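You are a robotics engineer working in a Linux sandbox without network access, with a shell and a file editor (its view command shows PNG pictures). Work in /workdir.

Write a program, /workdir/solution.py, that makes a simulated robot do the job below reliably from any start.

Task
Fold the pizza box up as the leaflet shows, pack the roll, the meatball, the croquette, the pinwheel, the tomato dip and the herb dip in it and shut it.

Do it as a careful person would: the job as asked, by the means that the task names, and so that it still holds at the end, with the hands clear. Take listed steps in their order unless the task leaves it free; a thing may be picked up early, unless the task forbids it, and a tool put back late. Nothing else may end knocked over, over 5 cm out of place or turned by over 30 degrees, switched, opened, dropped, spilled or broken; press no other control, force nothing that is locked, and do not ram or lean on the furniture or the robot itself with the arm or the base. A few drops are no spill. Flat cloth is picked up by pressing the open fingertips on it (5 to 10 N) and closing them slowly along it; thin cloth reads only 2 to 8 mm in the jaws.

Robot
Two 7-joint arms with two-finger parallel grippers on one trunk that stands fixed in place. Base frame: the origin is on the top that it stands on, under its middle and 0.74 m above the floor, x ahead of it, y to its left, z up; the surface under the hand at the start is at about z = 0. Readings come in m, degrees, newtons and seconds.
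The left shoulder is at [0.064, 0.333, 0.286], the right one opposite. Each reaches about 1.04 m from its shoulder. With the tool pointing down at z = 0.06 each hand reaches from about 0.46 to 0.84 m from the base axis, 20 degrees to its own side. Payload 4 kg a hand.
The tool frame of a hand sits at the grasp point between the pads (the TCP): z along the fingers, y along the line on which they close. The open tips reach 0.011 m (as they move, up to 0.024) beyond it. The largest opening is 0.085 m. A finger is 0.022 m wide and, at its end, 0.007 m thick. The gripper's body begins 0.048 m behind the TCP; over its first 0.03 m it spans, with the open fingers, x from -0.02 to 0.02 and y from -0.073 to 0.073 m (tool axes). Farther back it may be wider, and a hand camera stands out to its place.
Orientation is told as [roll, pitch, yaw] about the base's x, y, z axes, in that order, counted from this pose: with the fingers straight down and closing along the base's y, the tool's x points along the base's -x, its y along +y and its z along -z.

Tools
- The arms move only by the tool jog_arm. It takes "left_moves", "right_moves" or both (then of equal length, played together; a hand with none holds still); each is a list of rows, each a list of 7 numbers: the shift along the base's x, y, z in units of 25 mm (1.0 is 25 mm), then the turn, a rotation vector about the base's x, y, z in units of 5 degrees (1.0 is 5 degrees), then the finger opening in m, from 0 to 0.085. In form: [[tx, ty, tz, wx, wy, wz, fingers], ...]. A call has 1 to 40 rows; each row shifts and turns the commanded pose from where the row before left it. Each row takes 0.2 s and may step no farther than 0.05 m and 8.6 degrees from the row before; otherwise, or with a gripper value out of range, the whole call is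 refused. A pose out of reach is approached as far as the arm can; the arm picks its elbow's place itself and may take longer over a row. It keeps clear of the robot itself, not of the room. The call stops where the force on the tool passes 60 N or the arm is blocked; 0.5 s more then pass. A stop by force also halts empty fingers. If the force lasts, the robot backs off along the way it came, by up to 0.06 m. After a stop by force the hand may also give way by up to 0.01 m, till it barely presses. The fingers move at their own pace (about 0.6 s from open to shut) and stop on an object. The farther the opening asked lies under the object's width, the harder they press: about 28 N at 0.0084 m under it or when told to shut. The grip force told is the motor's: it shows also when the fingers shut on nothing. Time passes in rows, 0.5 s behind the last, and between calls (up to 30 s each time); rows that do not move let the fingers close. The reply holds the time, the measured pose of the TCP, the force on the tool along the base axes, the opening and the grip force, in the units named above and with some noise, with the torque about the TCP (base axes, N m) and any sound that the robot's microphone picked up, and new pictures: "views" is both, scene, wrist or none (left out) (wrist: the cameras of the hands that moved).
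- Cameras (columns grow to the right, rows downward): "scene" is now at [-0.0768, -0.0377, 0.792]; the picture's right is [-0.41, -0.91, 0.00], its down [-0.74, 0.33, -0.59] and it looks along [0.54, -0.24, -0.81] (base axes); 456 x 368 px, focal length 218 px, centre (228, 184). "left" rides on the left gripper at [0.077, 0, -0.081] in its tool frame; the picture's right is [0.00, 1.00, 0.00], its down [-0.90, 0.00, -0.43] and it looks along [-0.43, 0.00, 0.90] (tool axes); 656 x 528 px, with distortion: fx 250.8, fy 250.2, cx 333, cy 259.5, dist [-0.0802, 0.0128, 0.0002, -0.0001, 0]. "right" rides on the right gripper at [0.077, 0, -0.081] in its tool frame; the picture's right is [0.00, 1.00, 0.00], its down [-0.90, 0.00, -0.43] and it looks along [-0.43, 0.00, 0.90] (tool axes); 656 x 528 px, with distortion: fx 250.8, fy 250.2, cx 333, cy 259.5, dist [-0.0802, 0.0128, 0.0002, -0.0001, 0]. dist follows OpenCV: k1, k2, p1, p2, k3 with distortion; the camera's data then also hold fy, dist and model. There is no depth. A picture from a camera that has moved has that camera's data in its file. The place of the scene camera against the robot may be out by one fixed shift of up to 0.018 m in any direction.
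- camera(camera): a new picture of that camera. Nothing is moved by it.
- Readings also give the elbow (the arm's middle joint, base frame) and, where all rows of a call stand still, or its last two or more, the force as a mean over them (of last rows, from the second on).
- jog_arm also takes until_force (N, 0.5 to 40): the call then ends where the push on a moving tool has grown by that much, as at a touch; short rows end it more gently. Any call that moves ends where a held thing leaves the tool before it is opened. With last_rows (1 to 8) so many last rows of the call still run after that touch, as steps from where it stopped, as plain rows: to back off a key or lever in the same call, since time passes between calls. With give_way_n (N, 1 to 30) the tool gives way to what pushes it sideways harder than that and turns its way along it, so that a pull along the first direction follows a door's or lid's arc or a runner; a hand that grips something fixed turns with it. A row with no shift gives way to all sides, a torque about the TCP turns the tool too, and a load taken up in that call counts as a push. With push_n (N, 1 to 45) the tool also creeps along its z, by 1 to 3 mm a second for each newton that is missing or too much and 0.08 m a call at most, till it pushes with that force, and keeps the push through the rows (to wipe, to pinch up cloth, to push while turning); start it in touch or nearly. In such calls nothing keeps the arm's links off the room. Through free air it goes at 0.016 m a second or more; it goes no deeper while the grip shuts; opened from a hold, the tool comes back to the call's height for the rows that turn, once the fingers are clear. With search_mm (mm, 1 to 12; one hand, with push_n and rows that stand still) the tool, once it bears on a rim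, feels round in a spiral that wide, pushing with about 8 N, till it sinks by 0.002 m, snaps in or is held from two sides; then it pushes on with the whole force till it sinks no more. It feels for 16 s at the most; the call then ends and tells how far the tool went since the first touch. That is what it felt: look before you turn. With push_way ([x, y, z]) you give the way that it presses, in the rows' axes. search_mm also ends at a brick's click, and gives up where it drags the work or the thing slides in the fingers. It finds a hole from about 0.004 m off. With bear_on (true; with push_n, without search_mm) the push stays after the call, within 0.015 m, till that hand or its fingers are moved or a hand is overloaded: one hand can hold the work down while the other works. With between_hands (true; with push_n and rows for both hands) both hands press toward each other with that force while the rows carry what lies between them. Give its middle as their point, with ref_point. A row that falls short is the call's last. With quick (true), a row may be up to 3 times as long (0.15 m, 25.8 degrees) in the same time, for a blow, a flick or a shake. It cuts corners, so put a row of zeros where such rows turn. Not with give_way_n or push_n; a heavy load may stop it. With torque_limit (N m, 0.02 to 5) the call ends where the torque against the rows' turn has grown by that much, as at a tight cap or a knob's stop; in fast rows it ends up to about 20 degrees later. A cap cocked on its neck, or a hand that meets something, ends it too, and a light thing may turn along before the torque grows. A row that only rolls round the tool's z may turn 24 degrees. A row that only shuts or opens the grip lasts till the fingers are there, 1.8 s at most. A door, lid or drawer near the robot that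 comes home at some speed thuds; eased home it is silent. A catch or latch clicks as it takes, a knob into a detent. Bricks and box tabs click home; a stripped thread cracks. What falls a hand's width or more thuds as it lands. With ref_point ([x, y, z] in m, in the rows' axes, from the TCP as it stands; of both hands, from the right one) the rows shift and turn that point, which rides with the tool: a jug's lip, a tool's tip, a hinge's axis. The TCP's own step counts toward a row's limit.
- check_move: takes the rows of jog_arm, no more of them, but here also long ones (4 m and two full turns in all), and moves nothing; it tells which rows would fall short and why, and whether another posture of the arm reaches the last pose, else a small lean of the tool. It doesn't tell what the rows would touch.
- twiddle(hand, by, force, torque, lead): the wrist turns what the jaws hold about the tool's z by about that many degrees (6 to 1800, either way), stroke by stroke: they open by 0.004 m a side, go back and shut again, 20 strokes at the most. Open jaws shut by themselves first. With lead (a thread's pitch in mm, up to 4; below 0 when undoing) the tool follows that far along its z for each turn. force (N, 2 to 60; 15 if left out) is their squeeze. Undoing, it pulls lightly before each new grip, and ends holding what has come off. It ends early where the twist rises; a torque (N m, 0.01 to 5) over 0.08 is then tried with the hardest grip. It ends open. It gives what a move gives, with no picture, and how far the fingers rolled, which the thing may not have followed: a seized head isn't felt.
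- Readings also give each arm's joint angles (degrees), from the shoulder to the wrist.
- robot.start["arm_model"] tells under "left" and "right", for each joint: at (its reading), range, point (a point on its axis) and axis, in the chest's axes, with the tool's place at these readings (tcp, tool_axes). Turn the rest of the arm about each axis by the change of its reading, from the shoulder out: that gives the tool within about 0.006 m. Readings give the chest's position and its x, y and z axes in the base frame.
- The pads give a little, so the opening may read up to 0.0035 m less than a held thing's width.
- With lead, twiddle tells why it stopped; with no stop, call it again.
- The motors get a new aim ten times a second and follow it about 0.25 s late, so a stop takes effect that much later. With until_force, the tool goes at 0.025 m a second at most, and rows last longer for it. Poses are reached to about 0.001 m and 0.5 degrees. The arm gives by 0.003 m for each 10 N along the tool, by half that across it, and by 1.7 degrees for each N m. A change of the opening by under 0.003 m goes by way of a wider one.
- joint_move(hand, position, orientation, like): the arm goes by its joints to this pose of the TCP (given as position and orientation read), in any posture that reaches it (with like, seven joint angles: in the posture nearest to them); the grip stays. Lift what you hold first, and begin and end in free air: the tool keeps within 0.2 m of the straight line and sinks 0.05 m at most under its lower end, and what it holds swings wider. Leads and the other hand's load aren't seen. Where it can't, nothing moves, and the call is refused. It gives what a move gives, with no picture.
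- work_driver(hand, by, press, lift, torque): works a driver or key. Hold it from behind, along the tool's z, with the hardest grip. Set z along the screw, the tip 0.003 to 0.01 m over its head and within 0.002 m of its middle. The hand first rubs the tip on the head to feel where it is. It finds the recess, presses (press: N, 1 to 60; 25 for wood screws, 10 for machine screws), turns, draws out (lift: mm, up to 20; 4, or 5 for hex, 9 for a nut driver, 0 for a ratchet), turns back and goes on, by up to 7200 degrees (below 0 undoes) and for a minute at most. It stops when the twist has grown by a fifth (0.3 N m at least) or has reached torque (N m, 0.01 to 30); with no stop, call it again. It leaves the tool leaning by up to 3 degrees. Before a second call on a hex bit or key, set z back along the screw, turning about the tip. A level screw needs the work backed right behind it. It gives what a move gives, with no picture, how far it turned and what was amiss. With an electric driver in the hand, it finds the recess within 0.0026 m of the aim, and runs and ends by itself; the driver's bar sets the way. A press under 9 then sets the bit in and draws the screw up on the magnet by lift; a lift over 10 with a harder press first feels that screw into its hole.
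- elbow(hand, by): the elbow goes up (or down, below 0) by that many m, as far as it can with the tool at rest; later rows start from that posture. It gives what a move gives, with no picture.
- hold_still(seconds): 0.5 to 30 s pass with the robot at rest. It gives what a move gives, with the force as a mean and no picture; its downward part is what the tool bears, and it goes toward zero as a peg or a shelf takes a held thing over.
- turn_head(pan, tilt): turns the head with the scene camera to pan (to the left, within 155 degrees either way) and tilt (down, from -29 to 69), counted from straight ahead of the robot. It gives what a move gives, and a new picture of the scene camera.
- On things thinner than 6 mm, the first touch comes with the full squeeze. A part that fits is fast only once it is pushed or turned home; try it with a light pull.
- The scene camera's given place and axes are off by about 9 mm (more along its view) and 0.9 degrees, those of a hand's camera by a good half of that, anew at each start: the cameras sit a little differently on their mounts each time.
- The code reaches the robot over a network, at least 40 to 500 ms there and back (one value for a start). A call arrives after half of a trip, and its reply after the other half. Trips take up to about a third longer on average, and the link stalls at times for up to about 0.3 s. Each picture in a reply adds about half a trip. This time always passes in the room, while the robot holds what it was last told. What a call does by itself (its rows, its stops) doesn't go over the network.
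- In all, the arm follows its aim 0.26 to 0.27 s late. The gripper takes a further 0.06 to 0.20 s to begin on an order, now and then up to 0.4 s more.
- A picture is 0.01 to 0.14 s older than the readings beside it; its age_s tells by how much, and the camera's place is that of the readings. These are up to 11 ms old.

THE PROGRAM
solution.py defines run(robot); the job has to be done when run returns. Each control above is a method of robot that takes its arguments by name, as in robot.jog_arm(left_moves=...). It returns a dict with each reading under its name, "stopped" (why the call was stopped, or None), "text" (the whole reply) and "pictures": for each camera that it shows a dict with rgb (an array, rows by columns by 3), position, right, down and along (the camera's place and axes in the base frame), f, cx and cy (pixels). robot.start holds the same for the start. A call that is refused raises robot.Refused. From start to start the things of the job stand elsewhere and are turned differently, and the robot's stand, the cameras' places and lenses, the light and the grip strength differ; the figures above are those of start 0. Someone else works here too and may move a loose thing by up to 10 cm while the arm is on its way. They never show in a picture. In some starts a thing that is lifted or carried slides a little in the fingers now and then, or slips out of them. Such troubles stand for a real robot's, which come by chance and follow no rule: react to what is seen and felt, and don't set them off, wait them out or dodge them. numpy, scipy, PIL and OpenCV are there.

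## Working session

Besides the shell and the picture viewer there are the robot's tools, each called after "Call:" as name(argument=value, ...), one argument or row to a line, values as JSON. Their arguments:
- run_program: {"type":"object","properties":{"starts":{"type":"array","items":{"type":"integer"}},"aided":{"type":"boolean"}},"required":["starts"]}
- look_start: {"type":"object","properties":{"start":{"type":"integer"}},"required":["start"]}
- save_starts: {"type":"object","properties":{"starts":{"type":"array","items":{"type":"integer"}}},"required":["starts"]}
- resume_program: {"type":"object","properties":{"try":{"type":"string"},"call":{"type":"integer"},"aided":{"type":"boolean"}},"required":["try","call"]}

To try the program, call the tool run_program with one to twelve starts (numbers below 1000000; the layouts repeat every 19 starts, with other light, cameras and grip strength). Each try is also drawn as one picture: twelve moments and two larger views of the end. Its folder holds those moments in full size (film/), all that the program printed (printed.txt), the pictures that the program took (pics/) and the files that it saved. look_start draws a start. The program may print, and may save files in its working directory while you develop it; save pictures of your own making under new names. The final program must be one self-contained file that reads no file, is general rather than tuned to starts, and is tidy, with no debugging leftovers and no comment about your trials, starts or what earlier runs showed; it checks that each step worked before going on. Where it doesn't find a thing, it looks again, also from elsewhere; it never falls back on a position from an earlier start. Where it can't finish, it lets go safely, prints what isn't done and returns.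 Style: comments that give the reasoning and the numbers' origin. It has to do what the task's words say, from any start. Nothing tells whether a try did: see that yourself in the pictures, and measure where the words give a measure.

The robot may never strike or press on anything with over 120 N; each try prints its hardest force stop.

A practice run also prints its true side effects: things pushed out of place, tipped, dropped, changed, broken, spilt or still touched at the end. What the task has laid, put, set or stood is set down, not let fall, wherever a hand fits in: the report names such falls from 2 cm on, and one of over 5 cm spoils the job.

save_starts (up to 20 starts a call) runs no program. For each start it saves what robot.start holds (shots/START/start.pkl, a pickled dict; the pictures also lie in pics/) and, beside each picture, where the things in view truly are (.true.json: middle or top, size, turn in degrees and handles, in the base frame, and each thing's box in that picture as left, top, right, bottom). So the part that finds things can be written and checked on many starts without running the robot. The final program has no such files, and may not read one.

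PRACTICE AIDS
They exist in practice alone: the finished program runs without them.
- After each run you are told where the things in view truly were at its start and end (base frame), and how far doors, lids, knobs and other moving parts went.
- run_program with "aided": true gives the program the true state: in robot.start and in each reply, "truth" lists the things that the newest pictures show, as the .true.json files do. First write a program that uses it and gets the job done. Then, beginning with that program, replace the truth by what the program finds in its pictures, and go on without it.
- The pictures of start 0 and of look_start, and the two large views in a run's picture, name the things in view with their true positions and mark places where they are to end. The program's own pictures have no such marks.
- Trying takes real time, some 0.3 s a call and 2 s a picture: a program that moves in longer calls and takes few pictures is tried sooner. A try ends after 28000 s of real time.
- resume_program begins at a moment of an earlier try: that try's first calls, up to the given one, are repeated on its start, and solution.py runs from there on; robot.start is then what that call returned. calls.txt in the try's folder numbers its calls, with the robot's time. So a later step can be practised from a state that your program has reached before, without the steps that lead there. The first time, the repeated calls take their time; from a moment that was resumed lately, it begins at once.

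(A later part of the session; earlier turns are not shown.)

```bash
cd /workdir && cat src/c_box.py src/d_sight.py
```

```text
# ---------------------------------------------------------------- the box

CARD = 3.0
Panel = namedtuple("Panel", "parent hinge outward outline")


def symmetric(*half):
    return list(half) + [(-u, v) for u, v in half[::-1]]


# The flat blank, measured in pictures from above. From the middle of its floor u runs to the right and v toward
# the lid. Each panel has a point on its crease and the direction in which it lies from there.
PANELS = {
    "floor": Panel(None, (0, 0), 0, symmetric((96.5, -78.2), (96.5, 74.7))),
    "front wall": Panel("floor", (0, -78.2), -90, symmetric((98.5, -118.3), (98.5, -78.2))),
    "wall top": Panel("front wall", (0, -118.3), -90, symmetric((93.5, -125), (93.5, -118.3))),
    "inner wall": Panel("wall top", (0, -125), -90,
                        symmetric((36, -163), (37, -166), (69, -166), (70, -163), (90.5, -163), (93.5, -125))),
    "back wall": Panel("floor", (0, 74.7), 90, symmetric((96, 74.7), (96, 114.8))),
    "lid": Panel("back wall", (0, 114.8), 90, symmetric((92, 114.8), (92, 257.6))),
    "flap": Panel("lid", (0, 257.6), 90, symmetric((86, 257.6), (76, 289.5))),
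}
for _name, _s in SIDE.items():
    for _part, _parent, _hinge, _outward, _outline in (
            ("side", "floor", (96.5, 0), 90 + 90 * _s, [(96.5, -75), (136, -75), (136, 71.5), (96.5, 71.5)]),
            ("front ear", _name + " side", (117, -75), -90,
             [(100, -126), (125, -126), (134, -107), (134, -75), (100, -75)]),
            ("back ear", _name + " side", (117, 71.5), 90,
             [(100, 71.5), (134, 71.5), (134, 98), (124, 118), (100, 118)]),
            ("wing", "lid", (92, 198), 90 + 90 * _s,
             [(92, 120.5), (103, 125), (113, 137), (124.5, 157), (124.5, 239), (92, 251.5)])):
        PANELS[_name + " " + _part] = Panel(_parent, (-_s * _hinge[0], _hinge[1]), _outward,
                                            [(-_s * u, v) for u, v in _outline][::-_s])
CREASES = list(PANELS)[1:]


def cut_pattern():
    """The blank as a picture of panel numbers, 2 px a mm, and points along all rims with their outward normals."""
    pattern, rim = np.full((1200, 1200), -1, np.int8), []
    for index, panel in enumerate(PANELS.values()):
        corners = np.array(panel.outline, float)
        cv2.fillPoly(pattern, [np.round(corners * 2 + 600).astype(np.int32)], index)
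        for a, b in zip(corners, np.roll(corners, -1, 0)):
            count, way = int(norm(b - a) / 6), unit(b - a)
            rim += [(index, *(a + (b - a) * (k + .5) / count), CARD / 2, way[1], -way[0], 0) for k in range(count)]
    rim = np.array(rim)
    return pattern, rim[:, 0].astype(int), rim[:, 1:4], rim[:, 4:]


PATTERN, RIM_PANEL, RIM, RIM_NORMAL = cut_pattern()


def hangs_on(name, crease):
    return name is not None and (name == crease or hangs_on(PANELS[name].parent, crease))


MOVED_BY = np.array([[hangs_on(name, crease) for crease in CREASES] for name in PANELS])


class Box(Frame):
    """Where the box stands and how far each crease is folded."""

    def __init__(self, origin=(0, 0), yaw=0.0, folds=None):
        super().__init__(origin, yaw)
        self.folds = {**dict.fromkeys(CREASES, 0.0), **(folds or {})}

    def folded(self, folds):
        return Box(self.origin, self.yaw, {**self.folds, **folds})

    def crease(self, name, along=0.0):
        """A frame on a crease of the flat blank: x points out over the panel, y runs along the crease."""
        return self.child(PANELS[name].hinge, PANELS[name].outward).child((0, along))

    def placements(self):
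        """For each panel the turn and shift that take it from the flat blank to where it is."""
        placed = {None: (self.R, self.origin)}
        for name, panel in PANELS.items():
            R, shift = placed[panel.parent]
            hinge = vec(*panel.hinge, CARD / 2)
            fold = turn(vec(sind(panel.outward), -cosd(panel.outward), 0), self.folds.get(name, 0.0))
            placed[name] = (R @ fold, shift + R @ (hinge - fold @ hinge))
        return [np.array(part) for part in zip(*(placed[name] for name in PANELS))]

    def outlines(self):
        return [np.array([(u, v, CARD / 2) for u, v in panel.outline]) @ R.T + shift
                for panel, R, shift in zip(PANELS.values(), *self.placements())]

    def at(self, origin, yaw):
        return Box(origin, yaw, self.folds)

    def points(self):
        """Points all over the card and along its rims, under 20 apart."""
        R, shift = self.placements()
        rows, columns = np.nonzero(PATTERN[12::36, 24::36] >= 0)
        index = np.r_[PATTERN[12::36, 24::36][rows, columns], RIM_PANEL[::3]]
        flat = np.vstack([np.c_[columns * 18 - 288, rows * 18 - 294, 0 * rows], RIM[::3]])
        return dot(R[index], flat[:, None]) + shift[index]

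    def balls(self, above=48):
        """Balls that cover the card above that height; the walls are 43 high."""
        points = self.points()
        return np.c_[points, np.full(len(points), 6)][points[:, 2] > above]


# ---------------------------------------------------------------- seeing the box

RIGID = dict.fromkeys(CREASES, .05)
# The near edge of the shut fingertips, (8.5, 0, 24.2) in the tool's axes, in the axes of the hand's camera.
FINGERTIPS = vec(0, 16.6, 124)


def brownness(rgb):
    """About 0 on grey and 0.3 to 0.6 on card, in light and shade alike."""
    return (rgb[..., 0] - rgb[..., 2]) / (rgb[..., 0] + rgb[..., 2] + 12)


def hue(rgb):
    """0 is red, 60 yellow and 120 green; card has about 37."""
    red, green, blue = np.moveaxis(rgb, -1, 0)
    return np.degrees(np.arctan2(np.sqrt(3) * (green - blue), 2 * red - green - blue))


def cardness(rgb):
    return np.clip((brownness(rgb) - .12) / .1, 0, 1) * (np.abs(hue(rgb) - 37) < 18)


class Grid:
    """Square cells on the table; the first index runs along x, the second along y."""

    def __init__(self, low, high, cell):
        self.low, self.cell = vec(*low[:2]), cell
        self.axes = [np.arange(a, b, cell, dtype=np.float32) for a, b in zip(low[:2], high[:2])]
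        self.shape = tuple(map(len, self.axes))

    def points(self, z=0.0):
        return np.stack(np.broadcast_arrays(self.axes[0][:, None], self.axes[1], np.float32(z)), -1)

    def index(self, points):
        return (np.asarray(points)[..., :2] - self.low) / self.cell

    def paint(self, polygons):
        mask = np.zeros(self.shape, np.uint8)
        for polygon in polygons:
            cv2.fillPoly(mask, [np.round(self.index(polygon)[:, ::-1]).astype(np.int32)], 1)
        return mask


class Mount:
    """How far a camera sits from where it is said to be: a shift and a turn in its own axes, with their covariance."""

    def __init__(self, name):
        self.error = np.zeros(6)
        self.covariance = np.diag(vec(12, 12, 18, .9, .9, .9) if name == "scene" else vec(3.5, 3.5, 9, .5, .5, .5)) ** 2


class View:
    """A picture with its camera."""

    def __init__(self, picture, mount, robot_balls):
        self.mount, self.robot_balls = mount, robot_balls
        self.given_place = np.array(picture["position"]) * 1000
        self.given_axes = np.array([picture[axis] for axis in ("right", "down", "along")], float).T
        self.focal = vec(picture["f"], picture.get("fy") or picture["f"])
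        self.centre = vec(picture["cx"], picture["cy"])
        self.dist = np.zeros(5) if picture.get("dist") is None else np.array(picture["dist"], float)
        self.rgb = cv2.GaussianBlur(np.ascontiguousarray(picture["rgb"], np.uint8), (0, 0), .7)

        # Table, walls and floor are grey, so the palest pixels tell the colour cast.
        coarse = self.rgb[::4, ::4].astype(float)
        lit = coarse[(coarse.min(-1) > 45) & (coarse.max(-1) < 250)]
        pale = lit[lit.min(-1) > .68 * lit.max(-1)]
        self.gain = np.median(pale[:, 1:2] / pale, 0).astype(np.float32) if len(pale) > 200 else np.ones(3, np.float32)
        self.mask_robot()

    def mask_robot(self):
        """Note for every fourth pixel whether the robot itself is out of the way."""
        shape = self.rgb[::4, ::4].shape[:2]
        pixels = np.indices(shape)[::-1].reshape(2, -1).T * 4.0
        flat = cv2.undistortPoints(((pixels - self.centre) / self.focal)[:, None], np.eye(3), self.dist)[:, 0]
        rays = unit(np.c_[flat, np.ones(len(flat))]) @ self.axes.T
        clear = np.ones(len(rays), bool)
        for offset, radius in zip(self.robot_balls[:, :3] - self.place, self.robot_balls[:, 3]):
            if norm(offset) > radius + 25:
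                clear &= rays @ offset < np.sqrt(offset @ offset - radius ** 2)
        self.clear = clear.reshape(shape).astype(np.float32)

    @property
    def place(self):
        return self.given_place + self.given_axes @ self.mount.error[:3]

    @property
    def axes(self):
        return self.given_axes @ turn(self.mount.error[3:])

    def pixels(self, points):
        local = (points - self.place) @ self.axes
        x, y = np.moveaxis(np.clip(local[..., :2] / np.maximum(local[..., 2:], 1e-3), -4, 4), -1, 0)
        k1, k2, p1, p2, k3 = self.dist
        r2 = x * x + y * y
        scale = np.where(r2 < 6, 1 + r2 * (k1 + r2 * (k2 + r2 * k3)), 1)
        return np.stack([x * scale + 2 * p1 * x * y + p2 * (r2 + 2 * x * x),
                         y * scale + 2 * p2 * x * y + p1 * (r2 + 2 * y * y)], -1) * self.focal + self.centre

    def colours(self, pixels):
        """Colours without the cast at an array (rows, columns, 2) of pixels, and which of them are in clear view."""
        pixels = pixels.astype(np.float32)
        rgb = cv2.remap(self.rgb, pixels, None, cv2.INTER_LINEAR) * self.gain
        return rgb, cv2.remap(self.clear, pixels / 4, None, cv2.INTER_LINEAR) > .99

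    def shadow(self, points):
        """Where the lines of sight through these points meet the table."""
        rays = points - self.place
        return self.place + rays * self.place[2] / np.maximum(-rays[..., 2:], 1)


def sight_fingertips(views):
    """Correct a hand camera's mount by where its pictures show the shut fingertips.

    Things far away cannot tell a shift of the camera from a turn, but together with this near mark they can.
    """
    view, mount = views[0], views[0].mount
    column, row = (view.centre + view.focal * FINGERTIPS[:2] / FINGERTIPS[2]).astype(int) - (75, 45)
    # The background changes from view to view, and the fingers stay.
    shade = np.median([np.log(v.rgb[row:row + 125, column:column + 150].mean(-1) + 20) for v in views], 0)
    # Their picture: grey pads 23 px wide with a dark seam, and 12 px lower the black fingers, 57 px wide.
    shape = np.ones((45, 71), np.float32)
    shape[10:, 24:47] = .4
    shape[22:, 7:24] = shape[22:, 47:64] = shape[10:, 34:37] = 0
    x, y = np.add(cv2.minMaxLoc(cv2.matchTemplate(shade.astype(np.float32), shape, cv2.TM_CCOEFF_NORMED))[3], (35, 10))
    seam = ndimage.gaussian_filter1d(shade[y + 3:y + 14].mean(0), 1.2, order=2)[x - 4:x + 5]
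    fall = -np.gradient(shade[:, x - 5:x + 6].mean(1))[y - 4:y + 5]
    finer = [np.average(np.arange(-4, 5), weights=np.maximum(f - .6 * f.max(), 1e-9)) for f in (seam, fall)]
    seen = (vec(column + x, row + y) + finer - view.centre) / view.focal
    across = np.c_[np.eye(2), -seen]
    slopes = np.c_[across, np.radians(np.cross(FINGERTIPS, across))]
    gain = mount.covariance @ slopes.T @ np.linalg.inv(slopes @ mount.covariance @ slopes.T + np.eye(2) * .1 ** 2)
    mount.error = mount.error + gain @ (across @ FINGERTIPS - slopes @ mount.error)
    mount.covariance = mount.covariance - gain @ slopes @ mount.covariance


def contour(box, view):
    """The points of the box's rims that show as edges in a view.

    Returns them, the directions across the edges, whether there is no card behind them, and how far each
    moves across its edge with the box's x, y and yaw, with each fold and with the camera's six errors.
    """
    R, shift = box.placements()
    middle = dot(R[RIM_PANEL], RIM[:, None]) + shift[RIM_PANEL]
    outward, face = dot(R[RIM_PANEL], RIM_NORMAL[:, None]), R[RIM_PANEL, :, 2]
    sight = middle - view.place
    # Of a rim's two corners, the one between a face in view and a face turned away is the edge.
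    face = face * -np.sign(dot(outward, sight) * dot(face, sight))[:, None]
    points = middle + CARD / 2 * face
    across = unit(np.cross(np.cross(outward, face), sight))
    across *= np.sign(dot(across, outward + face))[:, None]

    def card_behind(beside):
        """How far behind each point the line of sight just beside it first meets card."""
        rays = points + beside * across - view.place
        eye, way = dot((view.place - shift)[:, None], R.transpose(0, 2, 1))[:, None], rays @ R
        nearest = np.full(len(rays), np.inf)
        for level in (0, CARD):
            share = (level - eye[..., 2]) / (way[..., 2] + 1e-9)
            cells = np.clip((eye + share[..., None] * way) * 2 + 600.5, 0, 1199).astype(int)
            hit = (PATTERN[cells[..., 1], cells[..., 0]] == np.arange(len(R))[:, None]) & (share > 0)
            nearest = np.minimum(nearest, np.where(hit, share - 1, np.inf).min(0) * norm(rays))
        return nearest

    near, far = card_behind(1.5), card_behind(5.0)
    keep = (near > 8) & (far > 0) & (np.isinf(near) == np.isinf(far)) & view.colours(view.pixels(points)[None])[1][0]
    points, across, panel = points[keep], across[keep], RIM_PANEL[keep]
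    hinges = dot(R[1:], np.array([(*PANELS[name].hinge, CARD / 2) for name in CREASES])[:, None]) + shift[1:]
    bearings = np.array([PANELS[name].outward for name in CREASES])
    axes = dot(R[1:], np.c_[sind(bearings), -cosd(bearings), 0 * bearings][:, None])
    slopes = np.c_[across[:, :2], np.radians(np.cross(points - box.origin, across)[:, 2]),
                   np.radians(dot(np.cross(points[:, None] - hinges, across[:, None]), axes)) * MOVED_BY[panel],
                   -across @ view.axes, -np.radians(np.cross(points - view.place, across) @ view.axes)]
    return points, across, np.isinf(far[keep]), slopes


def edge_offsets(view, points, across, outline, doubt):
    """How far across from each point the picture shows an edge, how plain it is (0 to 1) and a pixel's size there."""
    at = view.pixels(points)
    per_mm = view.pixels(points + across) - at
    pixel = 1 / norm(per_mm)
    reach = 2.5 * doubt + 3 * pixel
    shares = np.linspace(-1, 1, 41)
    half = np.maximum(1.2 * pixel, reach / 30)
    (inner, inner_clear), (outer, outer_clear) = [
        view.colours(at[:, None] + (reach[:, None] * shares + side * half[:, None])[..., None] * per_mm[:, None])
        for side in (-1, 1)]
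    contrast = norm(inner - outer) / (norm(inner).mean(1, keepdims=True) + 30)
    # On the outline card gives way to grey; where card lies over card only the brightness changes.
    fitting = np.where(outline[:, None], np.clip((brownness(inner) - brownness(outer)) / .12, 0, 1), cardness(outer))
    strength = contrast * fitting * np.clip(brownness(inner) / .15, 0, 1) * inner_clear * outer_clear
    best = np.argmax(strength * np.exp(-1.5 * shares ** 2), 1)
    rows = np.arange(len(points))
    peak = strength[rows, best]
    weights = np.maximum(strength - .6 * peak[:, None], 0) * (np.abs(shares - shares[best, None]) * reach[:, None]
                                                             < 2 * half[:, None])
    return (weights @ shares) / (weights.sum(1) + 1e-9) * reach, np.clip((peak - .04) / .08, 0, 1), pixel


def fit_box(box, views, doubt, fold_doubts, calibrate=False):
    """Move and fold the model until its edges lie on those in the pictures; with `calibrate`, the cameras too.

    The doubts say how far the place and each fold may be out. Returns the box and the share of its
    outline that was met.
    """
    mounts = list(dict.fromkeys(view.mount for view in views)) if calibrate else []
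    prior = np.hstack([box.origin[:2], box.yaw, [box.folds[name] for name in CREASES]] + [m.error for m in mounts])
    covariance = block_diag(np.diag(vec(doubt, doubt, doubt / 2.5, *(fold_doubts[name] for name in CREASES))) ** 2,
                            *(mount.covariance for mount in mounts))
    known, state, count = np.linalg.inv(covariance), prior.copy(), 3 + len(CREASES)
    parts = {mount: slice(count + 6 * k, count + 6 * k + 6) for k, mount in enumerate(mounts)}
    for narrowing in (1, 1, .6, .35, .2, .1, .05, .05):
        measured = []
        for view in views:
            points, across, outline, slopes = contour(box, view)
            if not len(points):
                continue
            rows = np.c_[slopes[:, :count], np.zeros((len(points), 6 * len(mounts)))]
            if calibrate:
                rows[:, parts[view.mount]] = slopes[:, count:]
            wide = np.sqrt(dot(rows @ covariance, rows)) * narrowing
            offsets, plain, pixel = edge_offsets(view, points, across, outline, wide)
            noise = np.hypot(.5, .5 * pixel)
            # Neighbouring points share their errors, so each counts as a fraction of a measurement.
            measured.append((rows, offsets, plain * np.where(outline, .25, .08) / noise ** 2, 1.5 * noise + .5 * wide,
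                             outline))
        if not measured:
            return box, 0.0
        rows, offsets, weights, scales, outline = map(np.concatenate, zip(*measured))
        step = np.zeros(len(state))
        for _ in range(6):
            trust = weights / (1 + ((offsets - rows @ step) / scales) ** 2) ** 1.5
            information = rows.T @ (rows * trust[:, None]) + known
            step = np.linalg.solve(information, rows.T @ (trust * offsets) + known @ (prior - state))
        state += step
        box = Box(state[:2], state[2], dict(zip(CREASES, state[3:count])))
        for mount, part in parts.items():
            mount.error = state[part].copy()
    covariance = np.linalg.inv(information)
    for mount, part in parts.items():
        mount.covariance = covariance[part, part]
    met = (np.abs(offsets - rows @ step) < 2 * scales) & (weights > 0) & outline
    return box, met.sum() / (outline.sum() + 5)


def search_box(box, views):
    """The box, folded as it is, wherever it stands: its outline is slid and turned over the brown in the pictures."""
    table, patch = Grid((-350, -900), (900, 900), 8), Grid((-400, -400), (401, 401), 8)
    browns, found = [], []
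    for view in views:
        rgb, clear = view.colours(view.pixels(table.points()))
        browns.append(((2 * cardness(rgb) - 1) * clear).astype(np.float32))
    for yaw in range(0, 360, 5):
        score = 0
        outlines = Box(box.origin, yaw, box.folds).outlines()
        for view, brown in zip(views, browns):
            shape = patch.paint([view.shadow(outline) - box.origin for outline in outlines])
            score = score + cv2.filter2D(brown, -1, shape.astype(np.float32), borderType=cv2.BORDER_CONSTANT)
        found.append((score.max(), Box(table.points().reshape(-1, 3)[np.argmax(score)], yaw, box.folds)))
    # The outline is nearly the same end for end, so the edges decide among the best of each quarter turn.
    guesses = []
    for _, guess in sorted(found, key=lambda entry: -entry[0]):
        if all(abs(wrap(guess.yaw - other.yaw)) > 70 for other in guesses):
            guesses.append(guess)
    return max((fit_box(guess, views, 10, RIGID) for guess in guesses), key=lambda fit: fit[1])[0]
```

```bash
cd /workdir && cat src/e_things.py src/f_room.py src/g_steps.py
```

```text
# ---------------------------------------------------------------- seeing the things to pack

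# width: across the grip; length: the other way; foot: height of what it stands on at first;
# level: height over the table at which its colour is sought; colour: hue, vividness and lightness, as measured.
Kind = namedtuple("Kind", "width length foot level paint colour")
KINDS = {
    "tomato dip": Kind(49, 49, 0, 30, "red", (7, 44, 180)),
    "herb dip": Kind(49, 49, 0, 30, "green", (105, 21, 152)),
    "roll": Kind(42, 42, 4, 16, "baked", (40, 43, 153)),
    "meatball": Kind(35, 35, 4, 16, "baked", (25, 53, 71)),
    "croquette": Kind(27, 46, 4, 16, "baked", (36, 74, 144)),
    "pinwheel": Kind(43, 43, 4, 16, "baked", (34, 43, 141)),
}
# The range of hues and the least vividness that count as each paint; card reaches a vividness of about 28.
PAINTS = {"red": (-20, 15, 8), "green": (75, 150, 3), "baked": (14, 55, 30)}


def vividness(rgb):
    return 100 * np.ptp(rgb, axis=-1) / (rgb.max(-1) + rgb.min(-1) + 12)


def blobs(views, grid, paint, level):
    """Patches of a paint, about as large as a dip, that the views agree on. Gives frames, colours and plainness."""
    low, high, least = PAINTS[paint]
    votes, seen, colour = np.zeros(grid.shape), np.zeros(grid.shape), np.zeros(grid.shape + (3,))
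    for view in views:
        rgb, clear = view.colours(view.pixels(grid.points(level)))
        # A view counts by how steeply it looks down.
        weight = clear * (view.place[2] / norm(grid.points() - view.place)) ** 4
        vote = weight * np.clip((vividness(rgb) - least) / 6, 0, 1) * (low < hue(rgb)) * (hue(rgb) < high)
        votes, seen, colour = votes + vote, seen + weight, colour + rgb * vote[..., None]
    share = (votes / (seen + .02)) ** 2
    response = ndimage.gaussian_filter(share, 10 / grid.cell) - ndimage.gaussian_filter(share, 20 / grid.cell)
    found = []
    for cell in zip(*np.nonzero((response > .17) & (response == ndimage.maximum_filter(response, 40 / grid.cell)))):
        offsets = grid.points() - grid.points()[cell]
        weight = share * (norm(offsets) < 30)
        middle = np.average(offsets.reshape(-1, 3), 0, weight.ravel())
        spread = np.cov(offsets.reshape(-1, 3).T, aweights=weight.ravel())
        rgb = colour[norm(offsets) < 12].sum(0) / votes[norm(offsets) < 12].sum()
        found.append((Frame(grid.points()[cell] + middle, azimuth(np.linalg.eigh(spread)[1][:, -1])),
                      vec(hue(rgb), vividness(rgb), rgb.max()), response[cell]))
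    return found


def find_things(views, near, allowed):
    """Where things lie: for each name of `near` that is found, a frame at its foot with x along its length.

    `near` gives a point and how far from it the thing is likely to be; `allowed` tells if it can lie at a point.
    """
    places = {}
    for paint in sorted({KINDS[name].paint for name in near}):
        names = [name for name in near if KINDS[name].paint == paint]
        points, reaches = map(np.array, zip(*(near[name] for name in names)))
        # Someone may have moved a thing by 100.
        grid = Grid(points.min(0) - reaches.max() - 140, points.max(0) + reaches.max() + 140, 1.5 + reaches.max() / 400)
        found = [blob for blob in blobs(views, grid, paint, KINDS[names[0]].level) if allowed(blob[0].origin)]
        costs = np.zeros((len(names), len(found)))
        for (row, name), (column, (frame, colour, plain)) in itertools.product(enumerate(names), enumerate(found)):
            usual = vec(*KINDS[name].colour)
            unlike = norm(np.r_[(colour - usual)[:2] / (4, 10), np.log(colour[2] / usual[2]) / .4]) * (paint == "baked")
            costs[row, column] = unlike + np.clip((norm((frame.origin - points[row])[:2]) - reaches[row]) / 12, 0, 4) - 12 * plain
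        for row, column in zip(*linear_sum_assignment(costs)):
            frame = found[column][0]
            places[names[row]] = Frame((*frame.origin[:2], KINDS[names[row]].foot), frame.yaw)
    return places


# ---------------------------------------------------------------- the room

FINE, COARSE = (Grid((-360, -940), (760, 941), cell) for cell in (4, 10))
TALLEST = 290.0  # The leaflets, the tallest things on the table, stand 265 high.
CALM = .02  # Bare table and soft shadows change their brightness by less than this share from cell to cell.


def steepness(view):
    """How fast a view's brightness changes along x and along y of the table; infinite where it can't see."""
    rgb, clear = view.colours(view.pixels(FINE.points()))
    sharp, soft = (np.array(np.gradient(ndimage.gaussian_filter(np.log(rgb + 15), (blur, blur, 0)), axis=(0, 1)))
                   for blur in (.8, 4))
    # A shadow's soft edge stays as steep when it is blurred.
    slopes = np.minimum(norm(sharp), 1.3 * norm(sharp - soft)) / 3 ** .5
    return np.where(ndimage.binary_erosion(clear, iterations=3), slopes, np.inf).astype(np.float32)


def wide_parts(mask):
    """The parts of a mask that are over 35 wide and larger than a hand."""
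    labels = ndimage.label(ndimage.binary_opening(mask, disc(4)))[0]
    return (labels > 0) & (np.bincount(labels.ravel()) * FINE.cell ** 2 > 20000)[labels]


def look_up(field, index):
    return ndimage.map_coordinates(field, np.moveaxis(index, -1, 0).reshape(field.ndim, -1), order=1,
                                   mode="nearest").reshape(index.shape[:-1])


class Room:
    """Where the table is free and how much room the arms have."""

    def __init__(self):
        self.table = np.array([(0, -510), (300, 510)], float)
        self.free = None
        self.set_heights(np.zeros(COARSE.shape))

    def set_heights(self, heights):
        self.heights = heights
        # A wall may stand at either end of the table. Ahead and behind, the robot was given room to move.
        self.walls = np.array([(-200, min(self.table[0, 1], -510)), np.maximum(self.table[1] + (15, 0), (600, 510))])
        levels = np.arange(0, 900, COARSE.cell, dtype=np.float32)
        solid = levels < heights[..., None]
        self.field = np.full(solid.shape, 200, np.float32)
        for level, layer in zip(levels, np.moveaxis(solid, -1, 0)):
            if layer.any():
                across = ndimage.distance_transform_edt(~layer, COARSE.cell).astype(np.float32)
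                np.minimum(self.field, np.hypot(across[..., None], levels - level), self.field)
        for *middle, radius in BODY.astype(np.float32):
            across = norm(COARSE.points(middle[2]) - np.array(middle))
            np.minimum(self.field, np.hypot(across[..., None], levels - middle[2]) - radius, self.field)

    @staticmethod
    def inside(rectangle, points):
        return np.minimum(points[..., :2] - rectangle[0], rectangle[1] - points[..., :2]).min(-1)

    def clearance(self, points):
        """How far points in the air are from walls, the robot's trunk and all that stands on the table."""
        index = np.concatenate([COARSE.index(points), points[..., 2:] / COARSE.cell], -1)
        return np.minimum(look_up(self.field, index), self.inside(self.walls, points))

    def space(self, points):
        """How far points on the table are from walls and from all that stands there, box and dips apart."""
        return np.minimum(look_up(self.free, FINE.index(points)), self.inside(self.walls, points))

    def survey(self, views, box, things):
        """Map the table. What lies in its plane shows at the same place in all views, and what stands up doesn't."""
        slopes = np.array([steepness(view) for view in views])
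        calm_in = norm(np.moveaxis(slopes, 1, -1)) < 1.5 * CALM
        slopes.sort(0)
        slopes = np.take_along_axis(slopes, np.isfinite(slopes).sum(0)[None] // 2, 0)[0]
        calm = np.hypot(*slopes) < CALM

        def around(points, radius):
            return np.any([norm(FINE.points(point[2]) - point) < radius for point in points], 0)

        # The blank and the dips will be moved, and the robot's feet are known. Edges spread by about 14 in the map.
        known = (ndimage.binary_dilation(FINE.paint(box.outlines()), disc(4)) | around(BODY[BODY[:, 2] == 0, :3], 80)
                 | around([things[name].origin for name in things if not KINDS[name].foot], 50))

        # The table's edges are the nearest straight lines that run right across the map.
        for axis in (0, 1):
            span = (-500, 500) if axis == 0 else self.table[:, 0]
            counted = ~known & (np.abs(FINE.points()[..., 1 - axis] - np.mean(span)) < np.ptp(span) / 2)
            line = (counted & (slopes[axis] > .6 * CALM) & (slopes[1 - axis] < .5 * slopes[axis])).sum(1 - axis)
            gap = (counted & (slopes[axis] < .6 * CALM)).sum(1 - axis)
            edges = FINE.axes[axis][(line > 3 * gap) & (line * FINE.cell > .45 * np.ptp(span))]
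            self.table[:, axis] = (edges[edges < box.origin[axis]].max(initial=FINE.axes[axis][0]),
                                   edges[edges > box.origin[axis]].min(initial=FINE.axes[axis][-1]))
        empty = wide_parts(calm | known | (self.inside(self.table, FINE.points()) < 10))
        self.free = (ndimage.distance_transform_edt(empty) - ndimage.distance_transform_edt(~empty) + 1) * FINE.cell

        # Nothing is taller than the lowest line of sight that passes over it and meets bare table.
        free = look_up(self.free, FINE.index(COARSE.points()))
        taken, levels = free < 3, np.arange(15, TALLEST, 10)
        # A tall thing would be smeared widely over the map, so narrow patches are low.
        heights = taken * np.clip(-8 * ndimage.minimum_filter(free, 11), 15, TALLEST)
        columns = COARSE.points()[taken][:, None] + levels[:, None] * Z
        for view, bare in zip(views, calm_in):
            bare = wide_parts(bare & empty & (self.inside(self.table, FINE.points()) > 0)).astype(np.float32)
            passes = look_up(bare, FINE.index(view.shadow(columns))) > .9
            heights[taken] = np.minimum(heights[taken], np.where(passes, levels, TALLEST).min(1))
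        for name in things:
            if KINDS[name].foot:
                # The tray is 11 high and reaches up to 55 from what lies on it.
                heights[taken & (norm(COARSE.points() - things[name].origin) < 75)] = 15
        self.set_heights(heights)


# ---------------------------------------------------------------- the steps, as poses in the box's own frame
#
# A crease that is folded to some angle and let go rests at about 0.61 of it less 7 degrees. So a panel that is to
# stand upright by itself has to be folded to about 160 degrees.

BLANK = Box()
HOVER = 75.0
SIDES = [name + " side" for name in HANDS]
EARS = ["%s %s ear" % (name, end) for name in HANDS for end in ("front", "back")]
WINGS = [name + " wing" for name in HANDS]
WALLS_UP = dict.fromkeys(SIDES + EARS, 88.0)
FRONT_LOCKED = {"front wall": 89.3, "wall top": 85.0, "inner wall": 94.0}
# Where each thing goes in the box, and the direction across its grip. The inside measures 166 by 116.
SLOTS = {"tomato dip": ((0, 30), 90), "herb dip": ((0, -26), 90), "roll": ((-55, -28), 0),
         "meatball": ((-55, 32), 0), "croquette": ((55, 32), 0), "pinwheel": ((55, -28), 0)}


def thinned(poses):
    """Enough of the poses to tell the room that they need."""
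    kept = []
    for pose in poses[-1:] + poses:
        if all(norm(pose.tip - other.tip) + 4 * norm(turn_between(pose.R, other.R)) > 40 for other in kept):
            kept.append(pose)
    return stack(kept)


class Route:
    """One way for the working hand to do a step: lists of poses, and what they were made from."""

    def __init__(self, *legs, crease=None, camera=None, grip=None):
        self.legs, self.crease, self.camera, self.grip = legs, crease, camera, grip


class Step:
    """A piece of work.

    action: the name of the method of Job that does it. routes: a list of them, or one list for each hand.
    helps: what the other hand may do meanwhile, as a list of choices for the whole route or as one list for each leg;
    a choice is a list of poses. folds: how the card is expected to rest afterwards. hover: a safe height.
    """

    def __init__(self, name, action, routes, helps, folds, hover=HOVER, subject=None):
        self.name, self.action, self.helps, self.folds = name, action, helps, folds
        self.hover, self.subject = hover, subject
        self.routes = routes if isinstance(routes, dict) else dict.fromkeys(HANDS, routes)
        self.help_poses = [stack([stack(poses + [raised(poses[0], hover)]) for poses in choices]) for choices in helps]
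        self.key_poses, self.fitting = {}, {}
        for route in set(sum(self.routes.values(), [])):
            legs = [[raised(leg[0], hover), raised(leg[-1], hover)] + leg for leg in route.legs]
            self.key_poses[route] = [thinned(leg) for leg in (legs if len(helps) > 1 else [sum(legs, [])])]
            # Whether the two hands keep clear of each other doesn't depend on where the box stands.
            self.fitting[route] = [gaps(hand_balls(choices), as_obstacle(hand_balls(keys))).min(-1) > 0
                                   for choices, keys in zip(self.help_poses, self.key_poses[route])]


def pusher(frame, camera, out, z, lean=2.0):
    """Shut fingers whose leading lower edge lies `out` from the crease and `z` over the table."""
    return frame.pose(vec(out, 0, z) + turn(Y, lean) @ X * 11, down(camera, lean))


def hook(frame, camera, out, z, lean, w):
    """Open fingers across the crease, with the end of the outer pad at `out` and `z`.

    An open finger curls up when its back is loaded, so only its pad may push.
    """
    return frame.pose(vec(out, 0, z) - turn(Y, lean) @ X * w / 2, down(camera, lean), w)


def hold(u, v, z, lean, toward, camera=0, w=0.0):
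    """Fingertips that stand on the card with their lower edge."""
    return Pose(vec(u, v, z + 11 * sind(lean)), down(toward + camera, lean, toward), w)


def holds(spots, *states):
    """Ways to hold the card down at these spots that keep clear of its raised panels in all these states."""
    card = np.vstack([BLANK.folded(folds).balls(8) for folds in states])
    poses = [hold(u, v, CARD, *way) for u, v in spots
             for way in itertools.product((12, 25, 36), range(0, 360, 30), (0, 180))]
    return [[pose] for pose, gap in zip(poses, gaps(hand_balls(stack(poses)), card)) if gap > 4]


def prising(name, length, angle, places, beyond=()):
    """Routes that get under a panel's edge and push it up to that angle; `beyond` adds points (out, z)."""
    rising = [((length - 4) * cosd(a) + 1.5 * sind(a), max(2, length * sind(a) - 10.5))
              for a in np.linspace(18, angle, angle // 9)]
    return [Route([pusher(BLANK.crease(name, along), camera, *point) for point in [(length + 7, 3), *rising, *beyond]],
                  crease=BLANK.crease(name, along), camera=camera) for along in places for camera in (0, 180)]


def side_step(hand):
    name = hand + " side"
    # The ears meet the table as the side comes over, and stay splayed.
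    folds = {name: 89, hand + " front ear": -30, hand + " back ear": -30}
    return Step("fold up the " + name, "fold_side", prising(name, 39.5, 90, [0], [(-20, 27), (-27, 20), (-30, 14.5)]),
                [holds([(u * SIDE[hand], 0) for u in (0, 30, 55)], dict.fromkeys(SIDES, 90))], folds, subject=name)


def ear_step(name):
    side, end = -SIDE[name.split()[0]], np.sign(PANELS[name].outward)
    hinge = vec(96.5 * side, PANELS[name].hinge[1], 7)

    def stroke(camera, angles):
        """The fingers touch the ear 33 from its crease; shut, they measure 22 by 23."""
        return [Pose(hinge + 33 * vec(-side * sind(a), end * cosd(a), 0)
                     + (11 * abs(sind(a)) + 11.5 * abs(cosd(a)) + 1.5) * vec(side * cosd(a), end * sind(a), 0),
                     down(camera), 0.0) for a in angles]

    routes = [Route(stroke(camera, np.linspace(-55, 175, 24)), stroke(camera, np.linspace(175, 70, 10)))
              for camera in range(0, 360, 90)]
    spots = [(-40 * side, 20), (-40 * side, -20), (0, -25 * end)]
    return Step("fold in the " + name, "fold_ear", routes, [holds(spots, WALLS_UP, dict.fromkeys(SIDES, 90))],
                {name: 89, PANELS[name].parent: 82}, subject=name)


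def straighten_step(hand):
    name = hand + " side"
    routes = [Route([pusher(BLANK.crease(name, along), camera, out, 22) for out in (24, -2, 15)])
              for along in (-30, 30) for camera in (0, 180)]
    spots = [(40 * SIDE[hand], 20), (40 * SIDE[hand], -20), (0, 25), (0, -25)]
    return Step("straighten the " + name, "straighten", routes, [holds(spots, WALLS_UP)], {name: 89}, subject=name)


def front_steps():
    frame = BLANK.crease("front wall")
    helps = [holds([(0, 10), (0, 35), (-40, 25), (40, 25)], WALLS_UP)]
    # Pushing the inner wall's edge only curls it. So it is prised up, and a leaning finger reaches under it.
    lift = [(88, 5, 30), (66, 5, 30)] + [(66 * cosd(a) + 1.5 * sind(a), 1.5 + 62 * sind(a), min(30, (90 - a) / 2))
                                         for a in range(10, 91, 10)]
    routes = [Route([pusher(frame, camera, 92, 0), pusher(frame, camera, 55, 50)],
                    [hook(frame, across, *point, 50) for point in lift], crease=frame.child((21.3, 0)), camera=camera)
              for camera in (0, 180) for across in (90, 270)]
    raising = Step("raise the front wall", "raise_front", routes, helps,
                   {"front wall": 37, "wall top": 8, "inner wall": 2}, 100)

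    # Shut fingers roll the inner wall over the ears. Then the jaws take both walls and squeeze them together,
    # rising as they do so that the tabs clear the floor. A press from above clicks the tabs into their slots.
    roll = [(88, 40), (47, 62), (7, 68), (-19, 68), (-31, 58), (-31, 42), (-29, 33), (-26, 25), (-20, 20), (-28, 40),
            (-23, 66), (-3, 95)]
    pinch = [(50, 90, 30, 70), (50, 25, 30, 70), (25, 27, 30, 70), (2, 35, 30, 70), *[(2, 35, 30, 36)] * 4,
             (2, 32, 15, 33), (2, 27, 5, 30), (2, 20, 0, 24), (2, 9, 0, 24), (2, 11, 0, 17), (1, 14, 0, 10), (-3, 17, 0, 0)]
    routes = [Route([hook(frame, camera, *point, 0, 0) for point in roll],
                    [hook(frame, camera, *point) for point in pinch], crease=frame, camera=camera) for camera in (90, 270)]
    return [[raising], [Step("roll the front wall over and lock it", "lock_front", routes, helps, FRONT_LOCKED, 100)]]


def loosening_steps():
    """Once the lid is in the air nothing backs its creases, so they are started while it still lies on the table."""
    steps = [Step("start the crease of the " + name, "loosen", prising(name, 32, 66, [-15, 15]),
                  [holds([(u * SIDE[hand], 198) for u in (0, 45)], WALLS_UP)], {name: 25}, subject=name)
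             for hand, name in zip(HANDS, WINGS)]
    return steps + [Step("start the crease of the flap", "loosen", prising("flap", 32, 66, [0]),
                         [holds([(0, 150), (0, 180)], WALLS_UP)], {"flap": 31}, subject="flap")]


def on_lid(slope, reach, depth=0.0):
    """The point (v, z) that lies `reach` along the lid and `depth` outside it, when the lid rises at that slope."""
    wall = min(slope - 8, 90)
    return vec(74.7 + 40 * cosd(wall) + reach * cosd(slope) + depth * sind(slope),
               1.5 + 40 * sind(wall) + reach * sind(slope) - depth * cosd(slope))


def lid_steps():
    frame = BLANK.crease("back wall")
    # The holding hand leans out over the front wall, away from where the lid swings.
    helps = [[[hold(u, -27, CARD, *way)] for u in (-35, 0, 35)
              for way in itertools.product((30, 37), (245, 270, 295), (0, 180))]]

    def grip(camera, slope, pull, bearing, w=0, back=0, out=19):
        """A grip on the flap, whose crease is 183 from the back wall's. The pull keeps the lid's own crease straight."""
        return frame.pose(vec((183 + pull) * cosd(slope) + out * cosd(bearing) + back, 0,
                              1.5 + (183 + pull) * sind(slope) + out * sind(bearing)), down(camera, 90 - bearing), w)

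    take = [(0, 0, 55, 36, 8, 45), (0, 0, 55, 36, 6), (0, 0, 55, 36, 0, 20)]
    swing = [(0, 0, 55), (3, 6, 55), (10, 8, 55), (20, 8, 60), (30, 8, 68), (40, 6, 76), (55, 4, 88), (72, 3, 100),
             (90, 3, 114), (75, 2, 120), (60, 2, 126), (45, 2, 130), (32, 2, 132), (45, 2, 115), (47, 2, 100)]
    routes = [Route(*([grip(camera, *point) for point in leg] for leg in (take, swing))) for camera in (90, 270)]
    back_wall = Step("raise the back wall", "raise_back", routes, helps, {"back wall": 39, "lid": 1, "flap": 51})

    def jaw(camera, slope, short, w):
        """The outer pad behind the lid, `short` of its far end."""
        wall = min(slope, 90)
        return hook(frame, camera, 40 * cosd(wall) + (143 - short) * cosd(slope) + 1.5 * sind(slope),
                    1.5 + 40 * sind(wall) + (143 - short) * sind(slope) - 1.5 * cosd(slope), 35, w)

    # One pad tips the lid forward till the flap lies against the other, and the jaws then fold it flat.
    tip_over = [(30, 6, 85), (45, 8, 85), (60, 12, 85), (75, 20, 85), (92, 30, 85), (105, 38, 85), (120, 45, 85)]
    squeeze = [(120, 63.5, 85), (115, 61, 76), (105, 48.5, 56), (88, 38, 34), (70, 28, 18), (57, 26, 2)]
    routes = [Route([hook(frame, camera, 180, 140, 35, 85), hook(frame, camera, 178, 90, 35, 85)]
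                    + [jaw(camera, *point) for point in tip_over], [jaw(camera, *point) for point in squeeze])
              for camera in (90, 270)]
    return [[back_wall], [Step("fold the flap", "fold_flap", routes, helps, {"back wall": 43, "lid": 10, "flap": 96})]]


def on_wing(side, camera, slope, out, reach=100, deep=30):
    """Shut fingers beside the raised lid. They overlap its crease, so they fold the wing no farther than square."""
    v, z = on_lid(slope, reach)
    return pusher(BLANK.child((93.5 * side, v), 90 - 90 * side), camera, out - deep * sind(8), z - deep, 8)


def on_corner(side, camera, slope, reach, out, drop=0):
    """Open fingers, one beside a wing and one behind the lid."""
    v, z = on_lid(slope, reach, 1.5)
    tilt = turn(vec(0, cosd(38), -sind(38)), 11.5 * side)
    across = tilt @ X * side * OPEN
    return Pose(vec(side * (93.5 + out) - across[0], v, z - drop) + across / 2 + tilt @ Y * 11, tilt @ down(camera), OPEN)


def wings_step():
    squeezes = [[on_wing(side, camera, *point) for point in ((49, 60), (49, 35), (50, 5), (52, -9))]
                for side in (1, -1) for camera in (0, 180)]
    return Step("fold in the wings", "fold_wings", [Route(leg) for leg in squeezes], [squeezes],
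                dict.fromkeys(WINGS, 48), 110)


def closing_steps():
    # The wings spring out past the walls, so both hands keep them pressed in while the lid comes down.
    over = [(38, 150, 26, 10), (45, 143, 26, 16), (60, 143, 26, 18), (75, 143, 26, 20), (90, 120, 26), (105, 114, 26),
            (120, 108, 26), (130, 105, 26)]
    slopes = (130, 138, 146, 154, 163)
    routes = [Route([on_corner(side, camera, *point) for point in over],
                    [on_corner(side, camera, slope, 105, out)
                     for slope, out in [(130, 26), (130, 5), *zip(slopes, [-9] * 5), (163, 6)]])
              for side in (1, -1) for camera in (90, 270)]
    front_holds = [[hold(u, -75 + 11 * cosd(lean), 43, lean, 270)] for u in (-30, 30) for lean in (14, 24)]
    squeezes = [[on_wing(side, camera, slope, out, 105, 24)
                 for slope, out in [(130, 30), (130, 5), *zip(slopes, [-6] * 5), (163, 10)]]
                for side in (1, -1) for camera in (0, 180)]
    tuck = Step("tuck in the wings", "tuck_wings", routes, [front_holds, squeezes],
                {"back wall": 90, "lid": 70, **dict.fromkeys(WINGS, 87)}, 170)
    routes = [Route([pusher(BLANK.child((0, 0), 90), camera, *on_lid(slope, 132, 1.5), 0)
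                     for slope in (145, 158, 166, 170, 175, 180, 184)]) for camera in (0, 180)]
    return [tuck, Step("press the lid shut", "shut_lid", routes, [], {"lid": 91}, 140)]


def grips(name):
    """Ways to hold a thing, in a frame at its foot: upright first, and leaning where an arm needs that."""
    kind = KINDS[name]
    # The fingertips stay over the tray's rim.
    return [hold(-6 * sind(lean), 0, 12.5 - kind.foot, lean, 0, camera, kind.width)
            for lean, camera in ((0, 0), (18, 0), (18, 180))]


def packing_step(name, usable):
    """`usable` lists for each hand the grips with which it can pick the thing up."""
    spot, yaw = SLOTS[name]
    routes = {hand: [Route([Frame((*spot, CARD), yaw + half).pose(*grip)], grip=grip) for grip in usable[hand]
                     for half in (0, 180)] for hand in HANDS}
    return Step("pack the " + name, "pack", routes, [], {}, 90, subject=name)


def folding_steps():
    """In the leaflet's order; within a group the order is free."""
    return [[side_step(hand) for hand in HANDS], [ear_step(name) for name in EARS],
            [straighten_step(hand) for hand in HANDS], *front_steps(), loosening_steps(), *lid_steps(), [wings_step()]]
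```

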